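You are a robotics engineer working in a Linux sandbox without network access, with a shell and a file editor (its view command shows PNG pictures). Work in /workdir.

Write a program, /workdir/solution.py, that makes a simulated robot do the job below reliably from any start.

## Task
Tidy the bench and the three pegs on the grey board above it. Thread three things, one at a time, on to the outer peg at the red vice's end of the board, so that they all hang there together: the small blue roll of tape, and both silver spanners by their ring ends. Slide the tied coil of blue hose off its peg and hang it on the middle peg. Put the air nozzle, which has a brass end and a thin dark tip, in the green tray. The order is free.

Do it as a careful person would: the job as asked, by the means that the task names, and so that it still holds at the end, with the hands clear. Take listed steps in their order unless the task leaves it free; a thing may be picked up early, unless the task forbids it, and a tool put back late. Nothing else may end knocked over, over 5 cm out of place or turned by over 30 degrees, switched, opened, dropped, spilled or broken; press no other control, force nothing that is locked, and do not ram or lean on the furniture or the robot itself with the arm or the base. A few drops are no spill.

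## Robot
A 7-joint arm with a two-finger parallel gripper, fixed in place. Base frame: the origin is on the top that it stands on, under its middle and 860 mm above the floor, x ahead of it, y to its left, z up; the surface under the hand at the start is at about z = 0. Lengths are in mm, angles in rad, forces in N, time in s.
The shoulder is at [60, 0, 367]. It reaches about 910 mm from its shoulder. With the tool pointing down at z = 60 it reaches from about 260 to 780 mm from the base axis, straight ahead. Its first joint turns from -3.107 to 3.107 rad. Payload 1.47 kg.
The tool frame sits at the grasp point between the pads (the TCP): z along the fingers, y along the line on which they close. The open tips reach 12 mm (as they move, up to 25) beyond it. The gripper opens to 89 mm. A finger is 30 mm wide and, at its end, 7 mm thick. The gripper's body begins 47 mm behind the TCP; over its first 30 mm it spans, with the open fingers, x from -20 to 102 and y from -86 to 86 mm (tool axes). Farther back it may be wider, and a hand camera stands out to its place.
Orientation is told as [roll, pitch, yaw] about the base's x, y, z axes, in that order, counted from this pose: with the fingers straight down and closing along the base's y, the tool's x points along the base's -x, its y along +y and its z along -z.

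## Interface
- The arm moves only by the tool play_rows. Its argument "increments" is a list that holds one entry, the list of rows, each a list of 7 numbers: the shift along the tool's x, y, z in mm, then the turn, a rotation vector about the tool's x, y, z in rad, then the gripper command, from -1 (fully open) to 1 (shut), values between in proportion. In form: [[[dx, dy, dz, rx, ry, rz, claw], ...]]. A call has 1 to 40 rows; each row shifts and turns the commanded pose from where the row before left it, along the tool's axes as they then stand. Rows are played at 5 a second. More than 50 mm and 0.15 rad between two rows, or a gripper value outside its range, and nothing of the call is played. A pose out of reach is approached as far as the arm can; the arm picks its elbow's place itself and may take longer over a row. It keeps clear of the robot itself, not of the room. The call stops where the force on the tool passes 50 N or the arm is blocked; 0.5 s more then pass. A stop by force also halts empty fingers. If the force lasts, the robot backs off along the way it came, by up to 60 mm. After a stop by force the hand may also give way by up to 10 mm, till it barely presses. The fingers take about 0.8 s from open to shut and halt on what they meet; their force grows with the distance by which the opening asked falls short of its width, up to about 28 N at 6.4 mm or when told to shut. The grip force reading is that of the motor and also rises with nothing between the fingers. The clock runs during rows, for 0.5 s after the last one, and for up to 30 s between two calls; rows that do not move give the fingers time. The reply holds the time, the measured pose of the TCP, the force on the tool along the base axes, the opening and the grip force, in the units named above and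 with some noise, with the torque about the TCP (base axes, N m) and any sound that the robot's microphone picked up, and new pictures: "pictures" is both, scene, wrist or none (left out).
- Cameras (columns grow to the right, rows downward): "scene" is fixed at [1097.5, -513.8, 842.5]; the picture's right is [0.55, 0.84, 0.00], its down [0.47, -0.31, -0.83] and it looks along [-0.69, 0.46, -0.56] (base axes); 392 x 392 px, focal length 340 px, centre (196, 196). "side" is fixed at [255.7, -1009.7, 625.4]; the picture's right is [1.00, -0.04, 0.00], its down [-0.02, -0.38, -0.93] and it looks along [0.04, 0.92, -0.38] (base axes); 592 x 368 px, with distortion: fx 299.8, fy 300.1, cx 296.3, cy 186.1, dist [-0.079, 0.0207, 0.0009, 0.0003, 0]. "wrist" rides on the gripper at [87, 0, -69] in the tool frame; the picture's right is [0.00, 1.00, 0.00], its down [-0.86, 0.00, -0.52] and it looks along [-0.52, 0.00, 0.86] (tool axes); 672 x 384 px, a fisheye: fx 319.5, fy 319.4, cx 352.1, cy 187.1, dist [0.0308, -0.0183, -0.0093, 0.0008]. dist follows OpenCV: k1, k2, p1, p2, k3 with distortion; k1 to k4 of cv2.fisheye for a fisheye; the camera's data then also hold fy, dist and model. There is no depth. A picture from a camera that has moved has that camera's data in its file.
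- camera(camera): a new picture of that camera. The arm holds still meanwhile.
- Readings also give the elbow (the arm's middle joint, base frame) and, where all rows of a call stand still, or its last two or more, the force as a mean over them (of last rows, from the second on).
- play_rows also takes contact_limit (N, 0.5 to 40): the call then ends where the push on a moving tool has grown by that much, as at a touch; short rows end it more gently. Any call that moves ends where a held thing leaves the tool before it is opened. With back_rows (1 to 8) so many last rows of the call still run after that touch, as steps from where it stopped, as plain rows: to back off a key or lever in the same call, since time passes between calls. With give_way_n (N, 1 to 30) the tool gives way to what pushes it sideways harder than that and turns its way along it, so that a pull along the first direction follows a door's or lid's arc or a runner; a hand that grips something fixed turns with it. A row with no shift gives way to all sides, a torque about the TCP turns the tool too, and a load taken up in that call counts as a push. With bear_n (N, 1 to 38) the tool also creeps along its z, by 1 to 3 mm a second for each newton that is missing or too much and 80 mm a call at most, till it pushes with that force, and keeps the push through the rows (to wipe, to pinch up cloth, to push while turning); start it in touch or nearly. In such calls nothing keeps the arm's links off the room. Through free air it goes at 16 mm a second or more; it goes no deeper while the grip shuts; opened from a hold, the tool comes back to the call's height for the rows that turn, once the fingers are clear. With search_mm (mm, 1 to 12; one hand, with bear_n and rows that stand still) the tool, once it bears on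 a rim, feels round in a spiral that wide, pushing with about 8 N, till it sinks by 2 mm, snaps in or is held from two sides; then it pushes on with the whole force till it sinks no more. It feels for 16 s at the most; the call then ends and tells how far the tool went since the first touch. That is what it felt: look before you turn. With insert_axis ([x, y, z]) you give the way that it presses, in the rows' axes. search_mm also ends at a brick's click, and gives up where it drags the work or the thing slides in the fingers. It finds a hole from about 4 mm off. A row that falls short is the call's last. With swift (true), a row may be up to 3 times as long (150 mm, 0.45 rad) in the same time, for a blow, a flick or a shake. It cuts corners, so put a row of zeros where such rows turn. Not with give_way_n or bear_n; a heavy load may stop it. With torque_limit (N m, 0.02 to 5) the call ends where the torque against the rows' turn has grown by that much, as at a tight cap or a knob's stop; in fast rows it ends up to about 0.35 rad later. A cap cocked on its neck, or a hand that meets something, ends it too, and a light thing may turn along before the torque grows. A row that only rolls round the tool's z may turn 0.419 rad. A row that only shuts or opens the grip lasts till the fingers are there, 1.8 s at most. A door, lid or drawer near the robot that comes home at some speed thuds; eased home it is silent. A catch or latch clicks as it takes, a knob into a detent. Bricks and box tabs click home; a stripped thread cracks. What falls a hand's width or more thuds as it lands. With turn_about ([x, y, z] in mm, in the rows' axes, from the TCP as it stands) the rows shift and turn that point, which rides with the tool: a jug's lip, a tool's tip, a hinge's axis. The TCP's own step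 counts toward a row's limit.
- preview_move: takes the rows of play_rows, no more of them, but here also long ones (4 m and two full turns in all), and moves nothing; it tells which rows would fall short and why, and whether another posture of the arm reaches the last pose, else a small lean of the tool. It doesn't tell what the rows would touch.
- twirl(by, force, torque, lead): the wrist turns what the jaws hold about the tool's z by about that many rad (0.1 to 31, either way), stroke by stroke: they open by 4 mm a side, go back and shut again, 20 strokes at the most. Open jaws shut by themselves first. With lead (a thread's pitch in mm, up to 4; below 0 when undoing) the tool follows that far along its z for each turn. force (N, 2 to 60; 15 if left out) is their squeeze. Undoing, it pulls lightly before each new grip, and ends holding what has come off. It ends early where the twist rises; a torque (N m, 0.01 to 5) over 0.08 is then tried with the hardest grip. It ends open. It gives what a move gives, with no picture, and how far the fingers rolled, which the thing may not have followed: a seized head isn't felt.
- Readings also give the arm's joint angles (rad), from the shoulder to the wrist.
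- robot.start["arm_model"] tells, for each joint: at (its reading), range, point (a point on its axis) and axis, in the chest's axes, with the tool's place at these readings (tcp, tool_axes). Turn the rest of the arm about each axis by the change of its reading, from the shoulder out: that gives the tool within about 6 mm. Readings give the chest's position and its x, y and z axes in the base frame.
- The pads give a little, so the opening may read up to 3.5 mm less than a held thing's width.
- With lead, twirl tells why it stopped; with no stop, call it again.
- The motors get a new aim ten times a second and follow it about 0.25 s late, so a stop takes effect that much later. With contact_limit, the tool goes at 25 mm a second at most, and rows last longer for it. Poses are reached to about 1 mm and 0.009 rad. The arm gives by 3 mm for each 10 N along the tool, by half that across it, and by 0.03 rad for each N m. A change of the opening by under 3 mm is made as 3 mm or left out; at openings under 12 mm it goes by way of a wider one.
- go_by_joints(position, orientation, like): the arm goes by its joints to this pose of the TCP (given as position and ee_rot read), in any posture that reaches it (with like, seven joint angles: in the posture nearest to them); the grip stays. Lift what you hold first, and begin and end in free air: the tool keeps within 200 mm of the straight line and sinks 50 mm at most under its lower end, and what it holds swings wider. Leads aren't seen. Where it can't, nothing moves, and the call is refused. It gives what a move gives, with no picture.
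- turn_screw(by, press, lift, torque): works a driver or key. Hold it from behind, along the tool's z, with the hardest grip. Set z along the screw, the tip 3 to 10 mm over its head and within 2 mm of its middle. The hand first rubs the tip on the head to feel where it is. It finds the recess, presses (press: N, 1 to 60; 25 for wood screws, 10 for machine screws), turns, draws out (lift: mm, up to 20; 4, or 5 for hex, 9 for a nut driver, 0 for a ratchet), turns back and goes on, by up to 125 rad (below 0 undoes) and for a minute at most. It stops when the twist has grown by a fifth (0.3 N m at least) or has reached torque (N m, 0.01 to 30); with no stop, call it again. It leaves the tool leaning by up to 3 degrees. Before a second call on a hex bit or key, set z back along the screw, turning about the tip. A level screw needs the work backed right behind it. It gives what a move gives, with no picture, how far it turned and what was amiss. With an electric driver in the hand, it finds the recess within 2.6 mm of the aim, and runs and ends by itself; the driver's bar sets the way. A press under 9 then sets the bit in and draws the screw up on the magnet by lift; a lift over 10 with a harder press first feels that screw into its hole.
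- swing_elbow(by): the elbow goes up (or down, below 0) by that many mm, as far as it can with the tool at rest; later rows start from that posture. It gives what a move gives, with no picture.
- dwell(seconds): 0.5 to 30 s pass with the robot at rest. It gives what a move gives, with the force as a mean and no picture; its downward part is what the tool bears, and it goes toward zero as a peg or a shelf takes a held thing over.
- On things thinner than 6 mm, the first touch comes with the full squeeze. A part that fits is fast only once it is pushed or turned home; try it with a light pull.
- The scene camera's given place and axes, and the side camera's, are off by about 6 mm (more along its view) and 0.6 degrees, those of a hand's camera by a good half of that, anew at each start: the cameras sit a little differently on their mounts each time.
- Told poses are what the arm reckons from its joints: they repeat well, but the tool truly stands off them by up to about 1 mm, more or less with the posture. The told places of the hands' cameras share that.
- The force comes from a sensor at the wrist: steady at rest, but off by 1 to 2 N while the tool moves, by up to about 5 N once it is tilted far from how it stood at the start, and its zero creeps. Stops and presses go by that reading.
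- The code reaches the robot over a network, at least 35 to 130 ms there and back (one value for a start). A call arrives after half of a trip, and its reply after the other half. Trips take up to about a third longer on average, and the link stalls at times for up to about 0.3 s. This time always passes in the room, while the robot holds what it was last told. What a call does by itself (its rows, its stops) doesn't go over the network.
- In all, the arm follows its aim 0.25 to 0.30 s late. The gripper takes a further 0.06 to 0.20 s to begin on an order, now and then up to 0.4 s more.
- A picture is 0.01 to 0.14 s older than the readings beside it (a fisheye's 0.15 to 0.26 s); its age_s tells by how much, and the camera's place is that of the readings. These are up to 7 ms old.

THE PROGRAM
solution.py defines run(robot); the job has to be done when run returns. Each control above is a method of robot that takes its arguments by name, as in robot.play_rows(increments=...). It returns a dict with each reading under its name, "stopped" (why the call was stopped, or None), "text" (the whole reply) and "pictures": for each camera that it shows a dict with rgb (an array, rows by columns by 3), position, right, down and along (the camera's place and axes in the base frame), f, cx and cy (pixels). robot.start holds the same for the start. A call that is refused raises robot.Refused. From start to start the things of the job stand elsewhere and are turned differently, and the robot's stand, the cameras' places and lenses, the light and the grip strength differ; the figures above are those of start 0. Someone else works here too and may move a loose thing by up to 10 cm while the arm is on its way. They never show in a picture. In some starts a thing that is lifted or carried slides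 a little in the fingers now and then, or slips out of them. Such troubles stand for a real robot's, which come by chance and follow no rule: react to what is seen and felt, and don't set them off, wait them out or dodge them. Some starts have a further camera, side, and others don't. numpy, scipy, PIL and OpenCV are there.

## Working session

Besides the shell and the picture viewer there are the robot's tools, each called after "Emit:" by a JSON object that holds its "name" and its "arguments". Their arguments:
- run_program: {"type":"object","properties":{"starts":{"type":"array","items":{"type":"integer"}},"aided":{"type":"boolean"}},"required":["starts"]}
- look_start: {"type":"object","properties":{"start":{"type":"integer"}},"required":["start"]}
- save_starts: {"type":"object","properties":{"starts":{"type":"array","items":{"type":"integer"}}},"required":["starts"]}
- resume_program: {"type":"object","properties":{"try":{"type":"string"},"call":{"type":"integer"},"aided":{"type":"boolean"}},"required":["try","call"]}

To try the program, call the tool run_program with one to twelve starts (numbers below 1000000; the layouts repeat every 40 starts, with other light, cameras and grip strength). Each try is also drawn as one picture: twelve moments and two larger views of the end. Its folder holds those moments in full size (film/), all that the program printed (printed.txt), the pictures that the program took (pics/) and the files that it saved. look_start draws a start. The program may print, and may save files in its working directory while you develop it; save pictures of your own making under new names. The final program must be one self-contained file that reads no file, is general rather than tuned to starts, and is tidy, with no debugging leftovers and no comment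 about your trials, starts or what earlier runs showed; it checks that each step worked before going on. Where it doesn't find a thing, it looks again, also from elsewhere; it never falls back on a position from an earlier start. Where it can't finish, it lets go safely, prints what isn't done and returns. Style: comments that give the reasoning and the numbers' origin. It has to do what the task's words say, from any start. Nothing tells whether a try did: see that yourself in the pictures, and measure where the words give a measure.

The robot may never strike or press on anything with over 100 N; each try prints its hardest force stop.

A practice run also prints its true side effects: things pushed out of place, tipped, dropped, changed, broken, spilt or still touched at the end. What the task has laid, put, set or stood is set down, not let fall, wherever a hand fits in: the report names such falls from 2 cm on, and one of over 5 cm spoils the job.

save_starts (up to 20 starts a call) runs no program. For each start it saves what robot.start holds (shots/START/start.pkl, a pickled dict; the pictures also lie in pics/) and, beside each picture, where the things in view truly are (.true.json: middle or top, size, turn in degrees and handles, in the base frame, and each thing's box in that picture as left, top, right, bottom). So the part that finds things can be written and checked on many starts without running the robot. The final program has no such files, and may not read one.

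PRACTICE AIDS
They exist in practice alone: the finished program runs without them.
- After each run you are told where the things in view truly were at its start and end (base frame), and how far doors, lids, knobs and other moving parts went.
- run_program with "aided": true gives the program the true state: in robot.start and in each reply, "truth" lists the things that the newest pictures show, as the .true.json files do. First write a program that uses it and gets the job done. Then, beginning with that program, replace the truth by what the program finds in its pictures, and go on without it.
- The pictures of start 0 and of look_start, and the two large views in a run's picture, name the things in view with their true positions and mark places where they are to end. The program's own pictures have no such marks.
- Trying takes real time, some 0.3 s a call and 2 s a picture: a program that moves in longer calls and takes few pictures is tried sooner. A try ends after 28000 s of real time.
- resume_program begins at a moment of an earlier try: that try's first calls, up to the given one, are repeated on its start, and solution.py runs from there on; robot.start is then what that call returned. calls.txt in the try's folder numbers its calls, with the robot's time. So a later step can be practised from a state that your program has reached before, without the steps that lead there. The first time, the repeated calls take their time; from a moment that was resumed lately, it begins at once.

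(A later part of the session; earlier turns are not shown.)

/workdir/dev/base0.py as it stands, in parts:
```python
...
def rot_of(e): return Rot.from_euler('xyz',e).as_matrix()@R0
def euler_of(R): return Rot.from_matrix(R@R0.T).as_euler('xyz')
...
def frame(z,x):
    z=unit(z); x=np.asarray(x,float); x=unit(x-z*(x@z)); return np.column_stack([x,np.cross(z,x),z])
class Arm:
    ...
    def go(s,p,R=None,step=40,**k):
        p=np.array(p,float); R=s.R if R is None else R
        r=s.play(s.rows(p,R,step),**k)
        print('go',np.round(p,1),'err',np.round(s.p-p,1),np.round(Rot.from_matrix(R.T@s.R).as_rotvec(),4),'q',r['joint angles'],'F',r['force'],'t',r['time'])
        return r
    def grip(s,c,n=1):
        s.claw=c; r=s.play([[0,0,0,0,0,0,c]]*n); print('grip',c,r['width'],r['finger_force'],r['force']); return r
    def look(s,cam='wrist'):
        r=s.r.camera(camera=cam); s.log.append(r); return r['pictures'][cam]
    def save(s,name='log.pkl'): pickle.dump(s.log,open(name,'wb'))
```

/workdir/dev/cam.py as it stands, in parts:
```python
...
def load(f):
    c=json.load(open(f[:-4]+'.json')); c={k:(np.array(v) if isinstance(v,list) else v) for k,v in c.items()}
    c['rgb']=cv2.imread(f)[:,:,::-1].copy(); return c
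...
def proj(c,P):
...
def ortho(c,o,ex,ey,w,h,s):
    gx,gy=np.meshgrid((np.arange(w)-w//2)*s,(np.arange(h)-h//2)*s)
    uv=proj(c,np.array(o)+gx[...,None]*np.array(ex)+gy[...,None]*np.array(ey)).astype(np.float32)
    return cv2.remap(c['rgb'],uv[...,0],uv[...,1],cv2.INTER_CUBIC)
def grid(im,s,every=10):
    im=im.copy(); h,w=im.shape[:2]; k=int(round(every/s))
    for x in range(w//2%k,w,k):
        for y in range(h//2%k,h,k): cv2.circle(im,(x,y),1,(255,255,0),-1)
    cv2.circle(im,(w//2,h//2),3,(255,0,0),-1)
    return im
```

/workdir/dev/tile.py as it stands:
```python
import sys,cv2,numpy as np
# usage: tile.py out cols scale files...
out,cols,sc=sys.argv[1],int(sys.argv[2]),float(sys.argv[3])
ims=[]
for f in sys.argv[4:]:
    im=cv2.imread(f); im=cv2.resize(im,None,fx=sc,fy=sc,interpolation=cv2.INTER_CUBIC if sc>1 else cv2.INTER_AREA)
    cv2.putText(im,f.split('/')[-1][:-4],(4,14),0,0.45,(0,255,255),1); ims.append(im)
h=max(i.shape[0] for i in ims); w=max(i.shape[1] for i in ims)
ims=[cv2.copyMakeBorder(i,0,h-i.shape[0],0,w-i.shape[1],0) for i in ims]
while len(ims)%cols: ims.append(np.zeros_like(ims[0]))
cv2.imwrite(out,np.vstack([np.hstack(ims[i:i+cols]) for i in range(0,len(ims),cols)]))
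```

```bash
cd /workdir; cat > dev/kin2.py <<'E'
class Kin:
    def __init__(s,start):
        m=start['arm_model']; C=np.array(start['chest axes']).T; o=np.array(start['chest position'])
        s.at=np.array(m['at']); s.ax=np.array(m['axis'])@C.T; s.ax/=np.linalg.norm(s.ax,axis=1,keepdims=True)
        s.pt=np.array(m['point'])@C.T+o; s.tcp=C@m['tcp']+o; s.R=C@np.array(m['tool_axes']).T; s.rng=np.array(m['range'])
        s.K=np.array([np.cross(np.eye(3),a) for a in s.ax])
    def fk(s,q):
        q=np.atleast_2d(q); N=len(q); R=np.tile(np.eye(3),(N,1,1)); t=np.zeros((N,3)); A=[];P=[]
        for i in range(7):
            A.append(R@s.ax[i]); P.append(R@s.pt[i]+t)
            a=(q[:,i]-s.at[i])[:,None,None]; Q=np.eye(3)+np.sin(a)*s.K[i]+(1-np.cos(a))*(s.K[i]@s.K[i])
            R=R@Q; t=P[-1]-R@s.pt[i]
        return R@s.tcp+t,R@s.R,np.stack(A,1),np.stack(P,1)
    def ik(s,p,R,q,it=60):
        q=np.array(np.atleast_2d(q),float); lo,hi=s.rng[:,0]+.05,s.rng[:,1]-.05
        for _ in range(it):
            pc,Rc,A,P=s.fk(q)
            e=np.hstack([(p-pc)/300,Rot.from_matrix(R@Rc.transpose(0,2,1)).as_rotvec()])
            J=np.concatenate([np.cross(A,pc[:,None]-P)/300,A],2)
            dq=(J@np.linalg.solve(J.transpose(0,2,1)@J+1e-3*np.eye(6),e[...,None]))[...,0]
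            q=np.clip(q+dq/np.maximum(1,np.abs(dq).max(1,keepdims=True)/.5),lo,hi)
        return q,np.linalg.norm(e,axis=1)<2e-3
def goj(a,k,p,R,pref=None):
    p=np.array(p,float); q0=np.array(a.last['joint angles'])
    rs=np.random.default_rng(0); q,ok=k.ik(p,R,rs.uniform(k.rng[:,0],k.rng[:,1],(200,7))); q=q[ok]
    el=k.fk(q)[3][:,3]; i=np.argmax(el[:,2]/100-np.abs(q-q0).sum(1)*.3+0*q[:,0])
    t0=a.last['time']
    try: a.last=a.r.go_by_joints(position=p.tolist(),orientation=euler_of(R).tolist(),like=q[i].tolist())
    except a.r.Refused as e: print('REFUSED',e); return
    a.log.append(a.last)
    print('goj',p,'err',np.round(a.p-p,1),'dq',np.round(a.last['joint angles']-q[i],2),'q',np.round(q[i],2),'move',np.round(np.abs(q[i]-q0).max(),2),'dt',round(a.last['time']-t0,1),a.last['stopped'])
E
cat dev/base0.py dev/kin2.py > solution.py; cat >> solution.py <<'E'
def run(robot):
    a=Arm(robot); k=Kin(robot.start); Z=np.array([0,0,1.])
    c=robot.start['pictures']['scene']
    P=c['position']+c['along']*380+c['down']*40
    print(P)
    goj(a,k,[400,0,560],frame(-Z,[-1,0,0])); print(a.last['text'])
    # hand side-on and face-on to the scene camera
    goj(a,k,P,frame(c['down'],c['right'])); a.look('scene'); 
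    a.grip(0); a.look('scene'); a.look(); a.grip(1); a.look('scene'); a.look(); a.grip(-1)
    goj(a,k,P,frame(c['down'],c['along'])); a.look('scene'); 
    a.grip(0); a.look('scene'); a.grip(1); a.look('scene'); a.grip(-1)
    goj(a,k,P,frame(c['down'],-c['along'])); a.look('scene'); 
    Rd=frame(-Z,[-1,0,0])
    goj(a,k,[400,100,300],Rd); a.look()
    for cl in (-1,-.4,0,.4,.7,1):
        a.grip(cl); a.go([420,120,35],Rd); r=a.go([420,120,0],Rd,step=3,contact_limit=2); print('touch',r['position'],r['force'],r['width'],r['stopped']); a.go([420,120,35],Rd)
    a.grip(-1)
    a.go([400,100,330],Rd)
    for y in (-200,200):
        goj(a,k,[330,y,330],frame(-Z,[1,0,0])); a.look()
    goj(a,k,[330,100,250],frame([-1,0,-1],[1,0,0])); a.look(); a.look('scene'); a.look('side')
    a.save()
E
```

```text
(no output)
```

Emit:
{"name": "run_program", "arguments": {"starts": [23]}}

```text
start 23: the program ran to its end; ended at 69 s after 55 calls; force stops 0; side effects: none; picture: runs/004_start23/film.png
truly, at the start (base frame, mm): insulating tape middle [396.0, -53.0, 10.0], turned -20.0 degrees; right peg top [570.0, 580.0, 463.0], turned 0.0 degrees; spanner middle [268.0, -9.0, 4.0], turned 78.0 degrees; spanner middle [556.0, 30.0, 4.0], turned 98.0 degrees; tied hose coil middle [250.0, 582.0, 405.0], turned 0.0 degrees; middle peg top [410.0, 580.0, 463.0], turned 0.0 degrees; brass air nozzle middle [607.0, 435.0, 7.0], turned 128.0 degrees; green pass tray middle [786.0, -82.0, 15.0], turned -38.0 degrees
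truly, at the end (base frame, mm): insulating tape middle [396.0, -53.0, 10.0], turned -20.0 degrees; right peg top [570.0, 580.0, 463.0], turned 0.0 degrees; spanner middle [268.0, -9.0, 4.0], turned 78.0 degrees; spanner middle [556.0, 30.0, 4.0], turned 98.0 degrees; tied hose coil middle [250.0, 582.0, 405.0], turned 0.0 degrees; middle peg top [410.0, 580.0, 463.0], turned 0.0 degrees; brass air nozzle middle [607.0, 435.0, 7.0], turned 128.0 degrees; green pass tray middle [786.0, -82.0, 15.0], turned -38.0 degrees; steel setting disc middle [350.0, 183.0, 5.0], turned 0.0 degrees; gauge plunger middle [440.0, 350.0, 125.0], slid to -0.0 (shut 0.0, open 40.0); hex key middle [100.0, 160.0, 3.0], turned 8.0 degrees; flat screwdriver middle [150.0, 290.0, 15.0], turned 3.0 degrees; throttle knob middle [210.0, 385.0, 41.0], turned to 90.0 degrees (shut -90.0, open 90.0); hand valve lever middle [113.0, 387.0, 94.0], turned to -20.0 degrees (shut -20.0, open 20.0); test cylinder rod middle [194.0, 460.0, 40.0], slid to 0.0 (shut 0.0, open 60.0)
truly, parts that move: gauge plunger slides from 0 (shut) to 40 (open) mm: -0 at the start, -0 to -0 on the way, -0 at the end; throttle knob turns from -90 (shut) to 90 (open) degrees: 90 at the start, 90 to 90 on the way, 90 at the end; test cylinder rod slides from 0 (shut) to 60 (open) mm: 0 at the start, 0 to 0 on the way, 0 at the end; hand valve lever turns from -20 (shut) to 20 (open) degrees: -20 at the start, -20 to -20 on the way, -20 at the end
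anged by as much as was asked; the commanded pose now lies on the row's line, as far along as the tool got
go [420. 120.  35.] err [ 0.3 -0.7 -0.2] [-0.007 -0.002 -0.   ] q [0.209, 0.452, 0.073, 2.539, -0.168, 0.15, -2.702] F [-0.3, 0.1, -0.1] t 49.0
grip 0.7 12.7 0.1 [-0.1, 0.1, -0.1]
go [420. 120.  35.] err [-0.7  0.6  0.1] [0.002 0.    0.   ] q [0.23, 0.449, 0.059, 2.538, -0.173, 0.159, -2.686] F [-0.2, 0.2, 0.3] t 51.0
STOP stopped in row 6: the force on the tool changed by as much as was asked; the commanded pose now lies on the row's line, as far along as the tool got
go [420. 120.   0.] err [ 0.5  0.6 25.3] [0.002 0.    0.   ] q [0.237, 0.487, 0.051, 2.524, -0.185, 0.134, -2.677] F [-0.4, 0.1, 1.1] t 52.6
touch [420.5, 120.6, 25.3] [-0.4, 0.1, 1.1] 12.7 stopped in row 6: the force on the tool changed by as much as was asked; the commanded pose now lies on the row's line, as far along as the tool got
go [420. 120.  35.] err [-0.5 -0.7  0. ] [0.002 0.    0.   ] q [0.222, 0.449, 0.063, 2.538, -0.182, 0.157, -2.683] F [-0.1, 0.3, -0.1] t 53.4
grip 1 0.0 22.3 [0.0, -0.1, 0.0]
go [420. 120.  35.] err [-0.5  0.2  0.1] [0.002 0.    0.   ] q [0.225, 0.45, 0.063, 2.538, -0.182, 0.159, -2.681] F [0.0, 0.0, 0.0] t 55.2
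STOP stopped in row 6: the force on the tool changed by as much as was asked; the commanded pose now lies on the row's line, as far along as the tool got
go [420. 120.   0.] err [ 0.7  0.  24.4] [0.002 0.    0.   ] q [0.232, 0.49, 0.052, 2.522, -0.194, 0.133, -2.67] F [-0.7, -0.1, 1.5] t 56.9
touch [420.7, 120.0, 24.4] [-0.7, -0.1, 1.5] 0.0 stopped in row 6: the force on the tool changed by as much as was asked; the commanded pose now lies on the row's line, as far along as the tool got
go [420. 120.  35.] err [-1.  -0.2 -0.3] [-0.009 -0.003 -0.   ] q [0.202, 0.45, 0.079, 2.543, -0.187, 0.147, -2.683] F [-0.1, -0.1, -0.1] t 57.7
grip -1 88.8 0.0 [-0.2, 0.0, 0.0]
go [400. 100. 330.] err [-0.3  1.8  0.1] [0.002 0.002 0.001] q [0.084, -0.396, 0.187, 2.414, 0.079, 1.122, -2.916] F [-0.3, 0.1, -0.3] t 61.5
goj [ 330. -200.  330.] err [ 0.1 -0.1 -0.3] dq [ 0.01 -0.   -0.01  0.   -0.01 -0.    0.01] q [-0.72 -0.46  0.07  2.47  0.04  1.13 -0.67] move 2.25 dt 3.4 None
goj [330. 200. 330.] err [-0.3  0.3  0.2] dq [ 0. -0. -0. -0. -0.  0.  0.] q [ 0.45 -0.47  0.17  2.47  0.08  1.13  0.56] move 1.23 dt 2.4 None
goj [330. 100. 250.] err [-0.5 -0.5 -0.1] dq [ 0.01  0.   -0.01  0.    0.   -0.   -0.  ] q [0.16 0.15 0.06 2.16 0.15 1.61 0.17] move 0.61 dt 1.7 None
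```

```bash
cd /workdir; R=runs/004_start23; grep -E "^(goj|touch|grip|REF|\[)" $R/printed.txt | cut -c1-170; ls $R/pics/*.png | tr '\n' ' '; python3 dev/tile.py dev/a.png 4 1.2 $(ls $R/pics/*scene.png | tail -n +2)
```

```text
[ 435.698 -332.512  576.406]
goj [400.   0. 560.] err [ 0.3  0.5 -0.4] dq [ 0.01  0.   -0.    0.   -0.   -0.    0.  ] q [ 0.46 -0.39 -0.32  1.72 -0.12  1.79 -3.  ] move 1.2 dt 3.0 None
goj [ 435.698 -332.512  576.406] err [-0.3  0.4  0.3] dq [-0.1   0.    0.09  0.    0.01 -0.01 -0.  ] q [ 0.17 -0.08 -0.61  1.54 -0.59  1.49 -0.31] move 2.69 dt 3.9 None
grip 0 44.4 0.1 [-0.1, 0.1, -0.3]
grip 1 0.0 22.5 [-0.2, 0.2, -0.2]
grip -1 88.8 0.1 [-0.3, 0.0, -0.2]
goj [ 435.698 -332.512  576.406] err [-0.7 -0.1  0.3] dq [-0.1   0.01  0.09  0.    0.01 -0.   -0.01] q [ 0.2  -0.08 -0.63  1.54 -0.59  1.49 -1.88] move 1.57 dt 2.6 None
grip 0 44.4 0.0 [-0.2, -0.1, -0.2]
grip 1 0.0 22.9 [-0.2, -0.1, -0.3]
grip -1 88.8 0.1 [-0.1, 0.0, -0.3]
goj [ 435.698 -332.512  576.406] err [0.1 0.  0.3] dq [-0.17  0.    0.16  0.    0.02 -0.01 -0.01] q [ 0.14 -0.08 -0.58  1.54 -0.58  1.49  1.26] move 3.15 dt 4.4 None
goj [400. 100. 300.] err [ 0.1 -0.1  0. ] dq [ 0.01 -0.01 -0.01  0.   -0.01 -0.    0.01] q [ 0.8  -0.41 -0.48  2.48 -0.21  1.04 -2.68] move 3.92 dt 5.3 None
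grip -1 88.8 0.1 [0.0, -0.3, 0.0]
touch [419.6, 119.7, 12.3] [-0.3, -0.4, 1.0] 88.8 stopped in row 10: the force on the tool changed by as much as was asked; the commanded pose now lies on the row's line,
grip -0.4 61.9 0.0 [-0.2, 0.0, -0.1]
touch [420.0, 120.0, 20.9] [-0.4, -0.2, 1.1] 61.9 stopped in row 7: the force on the tool changed by as much as was asked; the commanded pose now lies on the row's line, 
grip 0 44.9 0.1 [-0.1, 0.1, -0.1]
touch [420.1, 120.4, 23.6] [-0.6, -0.3, 1.2] 44.9 stopped in row 6: the force on the tool changed by as much as was asked; the commanded pose now lies on the row's line, 
grip 0.4 26.9 0.1 [-0.2, 0.2, -0.1]
touch [420.6, 120.4, 25.3] [-0.2, 0.1, 0.3] 26.9 stopped in row 6: the force on the tool changed by as much as was asked; the commanded pose now lies on the row's line, a
grip 0.7 12.7 0.1 [-0.1, 0.1, -0.1]
touch [420.5, 120.6, 25.3] [-0.4, 0.1, 1.1] 12.7 stopped in row 6: the force on the tool changed by as much as was asked; the commanded pose now lies on the row's line, a
grip 1 0.0 22.3 [0.0, -0.1, 0.0]
touch [420.7, 120.0, 24.4] [-0.7, -0.1, 1.5] 0.0 stopped in row 6: the force on the tool changed by as much as was asked; the commanded pose now lies on the row's line, a
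grip -1 88.8 0.0 [-0.2, 0.0, 0.0]
goj [ 330. -200.  330.] err [ 0.1 -0.1 -0.3] dq [ 0.01 -0.   -0.01  0.   -0.01 -0.    0.01] q [-0.72 -0.46  0.07  2.47  0.04  1.13 -0.67] move 2.25 dt 3.4 None
goj [330. 200. 330.] err [-0.3  0.3  0.2] dq [ 0. -0. -0. -0. -0.  0.  0.] q [ 0.45 -0.47  0.17  2.47  0.08  1.13  0.56] move 1.23 dt 2.4 None
goj [330. 100. 250.] err [-0.5 -0.5 -0.1] dq [ 0.01  0.   -0.01  0.    0.   -0.   -0.  ] q [0.16 0.15 0.06 2.16 0.15 1.61 0.17] move 0.61 dt 1.7 None
runs/004_start23/pics/000_scene.png runs/004_start23/pics/000_side.png runs/004_start23/pics/000_wrist.png runs/004_start23/pics/004_scene.png runs/004_start23/pics/006_scene.png runs/004_start23/pics/007_wrist.png runs/004_start23/pics/009_scene.png runs/004_start23/pics/010_wrist.png runs/004_start23/pics/014_scene.png runs/004_start23/pics/016_scene.png runs/004_start23/pics/018_scene.png runs/004_start23/pics/022_scene.png runs/004_start23/pics/025_wrist.png runs/004_start23/pics/059_wrist.png runs/004_start23/pics/061_wrist.png runs/004_start23/pics/063_wrist.png runs/004_start23/pics/064_scene.png runs/004_start23/pics/065_side.png 
```

View /workdir/dev/a.png

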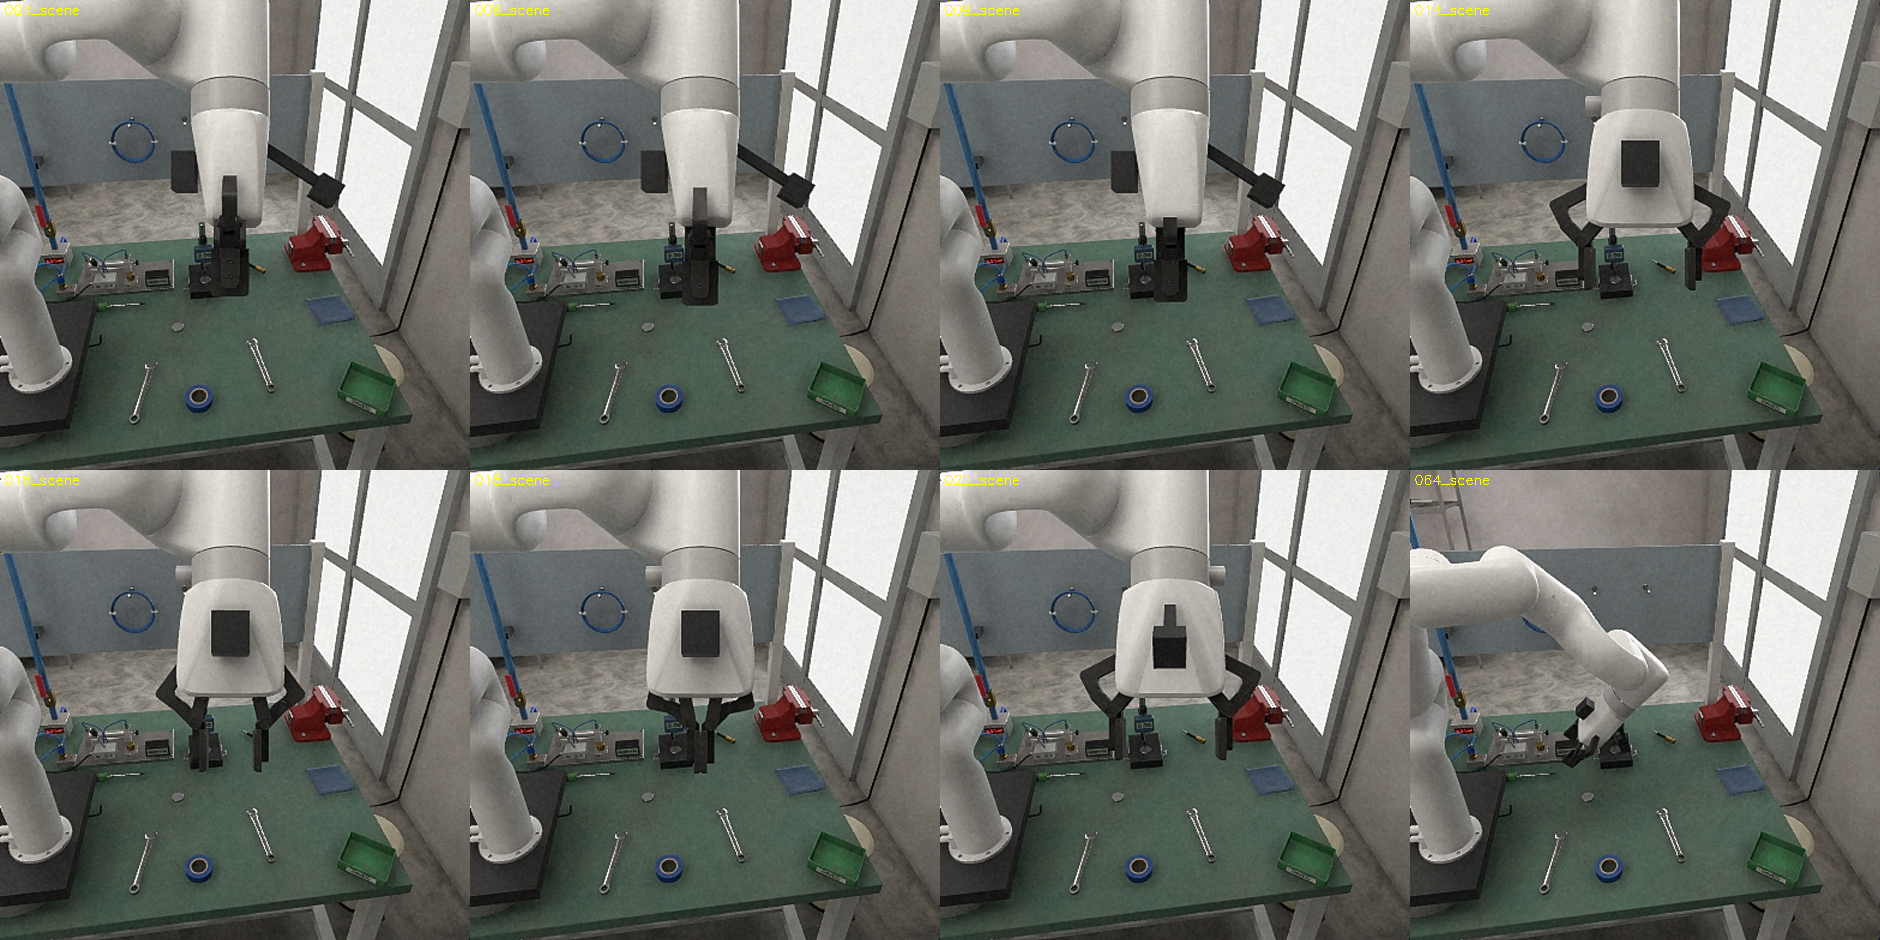

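```bash
cd /workdir; cat > dev/t.py <<'E'
import sys; sys.path.insert(0,'dev')
from cam import *
P='runs/004_start23/pics/'
T=np.array([435.7,-332.5,576.4]); o=[]
for n in ('004','014','016'):
    c=load(P+n+'_scene.png'); o.append(grid(ortho(c,T-c['down']*100,c['right'],c['down'],520,600,.5),.5,20))
b=[]
for n,z in (('059',100),('061',100),('063',100)):
    c=load(P+n+'_wrist.png'); b.append(grid(ortho(c,[50,0,z],[1,0,0],[0,-1,0],520,520,1),1,50))
cv2.imwrite('dev/a.png',np.vstack([np.hstack(o),np.hstack(b)])[:,:,::-1])
E
python3 dev/t.py
```

```text
(no output)
```

View /workdir/dev/a.png

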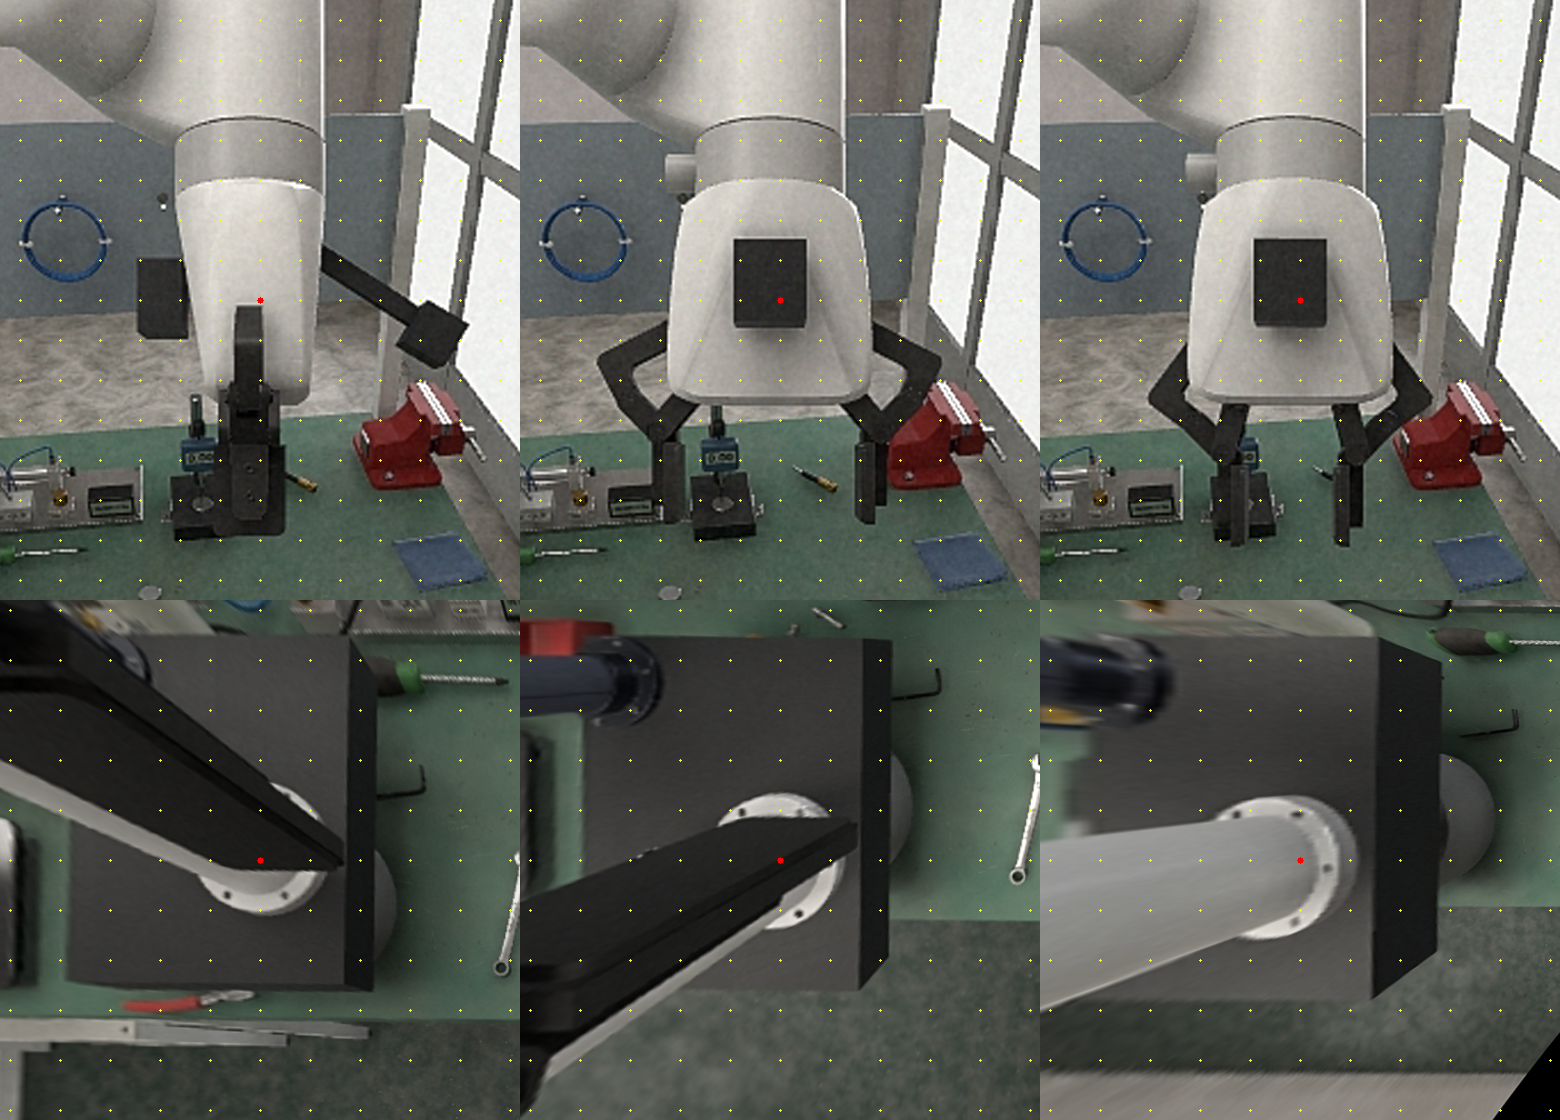

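```bash
cd /workdir; cat > dev/t.py <<'E'
import sys; sys.path.insert(0,'dev')
from cam import *; from base0 import *
exec(open('dev/kin2.py').read())
def spheres(k,q):
    p,R,A,P=[x[0] for x in k.fk(q)]
    S,E,W=P[1],P[3],P[4]; out=[]
    for d,l,r in ((0,0,55),(0,55,52),(70,45,50),(140,10,48),(200,0,48)): out.append((S+A[2]*d+A[1]*l,r,(255,0,0)))
    out+= [(E,50,(0,255,0)),(E-A[3]*45,50,(0,255,255))]
    for d,l,r in ((280,-30,45),(220,0,43),(160,0,43)): out.append((W-A[4]*d+A[3]*l,r,(0,0,255)))
    for d,l,r in ((100,25,43),(50,45,43),(0,45,45)): out.append((W-A[4]*d+A[5]*l,r,(255,0,255)))
    out.append((W,45,(255,255,0)))
    for d in (250,205,160): out.append((p-R[:,2]*d,42,(255,255,0)))
    return out
ims=[]
for s,cam in ((26,'side'),(20,'side'),(27,'side'),(34,'side')):
    st=pickle.load(open(f'shots/{s}/start.pkl','rb')); ims.append((st,st['joint angles'],st['pictures'][cam]))
for run,s in (('003_start33',33),('004_start23',23)):
    L=pickle.load(open(f'runs/{run}/log.pkl','rb')); st=pickle.load(open(f'shots/{s}/start.pkl','rb')); got=[]
    for r in L:
        q=r.get('joint angles',None) or q
        for n,c in r.get('pictures',{}).items():
            if n!='wrist': got.append((st,q,c))
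    ims+=got[-2:]
o=[]
for st,q,c in ims:
    k=Kin(st); im=cv2.resize(c['rgb'],None,fx=2,fy=2,interpolation=cv2.INTER_CUBIC); U=[]
    for P,r,col in spheres(k,q):
        uv=proj(c,P)*2; U.append(uv); cv2.circle(im,tuple(int(x) for x in uv),int(2*c['f']*r/((P-c['position'])@c['along'])),col,1)
    cx=int(np.clip(np.mean(U,0)[0]-240,0,im.shape[1]-480)); o.append(im[:560,cx:cx+480])
cv2.imwrite('dev/a.png',np.vstack([np.hstack(o[:4]),np.hstack(o[4:])])[:,:,::-1])
# does the controller follow least-norm steps?
L=[r for r in pickle.load(open('runs/003_start33/log.pkl','rb')) if 'joint angles' in r]; k=Kin(pickle.load(open('shots/33/start.pkl','rb')))
for a,b in zip(L,L[1:]):
    q=np.array([a['joint angles']]); Ra,Rb=rot_of(a['ee_rot']),rot_of(b['ee_rot']); rv=Rot.from_matrix(Ra.T@Rb).as_rotvec()
    for t in np.linspace(0,1,20): q,ok=k.ik(np.array(a['position'])*(1-t)+t*np.array(b['position']),Ra@Rot.from_rotvec(rv*t).as_matrix(),q,4)
    print(np.round(q[0]-b['joint angles'],2),np.round(np.abs(np.array(a['joint angles'])-b['joint angles']).max(),2))
E
python3 dev/t.py
```

```text
[-0.    0.    0.   -0.    0.02 -0.   -0.02] 0.36
[ 0.    0.   -0.   -0.    0.01  0.01 -0.01] 0.13
[-0.   -0.01  0.01 -0.    0.02 -0.   -0.03] 0.29
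[-0.   -0.    0.    0.    0.   -0.   -0.01] 0.07
[-0.01  0.01 -0.01  0.01 -0.04  0.01  0.04] 0.28
[-0.06 -0.19  0.07 -0.    0.08 -0.04 -0.21] 0.87
[ 0.   -0.    0.   -0.    0.01  0.   -0.01] 1.05
[ 0.   -0.    0.   -0.   -0.    0.    0.01] 1.63
[-0.   -0.01  0.01 -0.   -0.01  0.01  0.  ] 0.41
[ 0.   -0.01  0.01  0.   -0.01  0.01  0.01] 0.4
[-0.  0.  0.  0.  0. -0.  0.] 1.25
[-0.   -0.    0.01 -0.   -0.01  0.01  0.  ] 0.41
[-0.   -0.01  0.   -0.   -0.01  0.    0.  ] 0.39
[-0.    0.01  0.    0.    0.   -0.01 -0.  ] 1.66
[ 0.    0.01 -0.    0.    0.01 -0.01 -0.  ] 0.87
[ 0. -0.  0.  0. -0. -0.  0.] 0.87
[ 0.  0. -0. -0.  0.  0. -0.] 0.7
[-0.   -0.01  0.01 -0.   -0.01  0.01  0.  ] 0.44
[ 0.    0.01 -0.01  0.    0.01 -0.01 -0.01] 0.45
```

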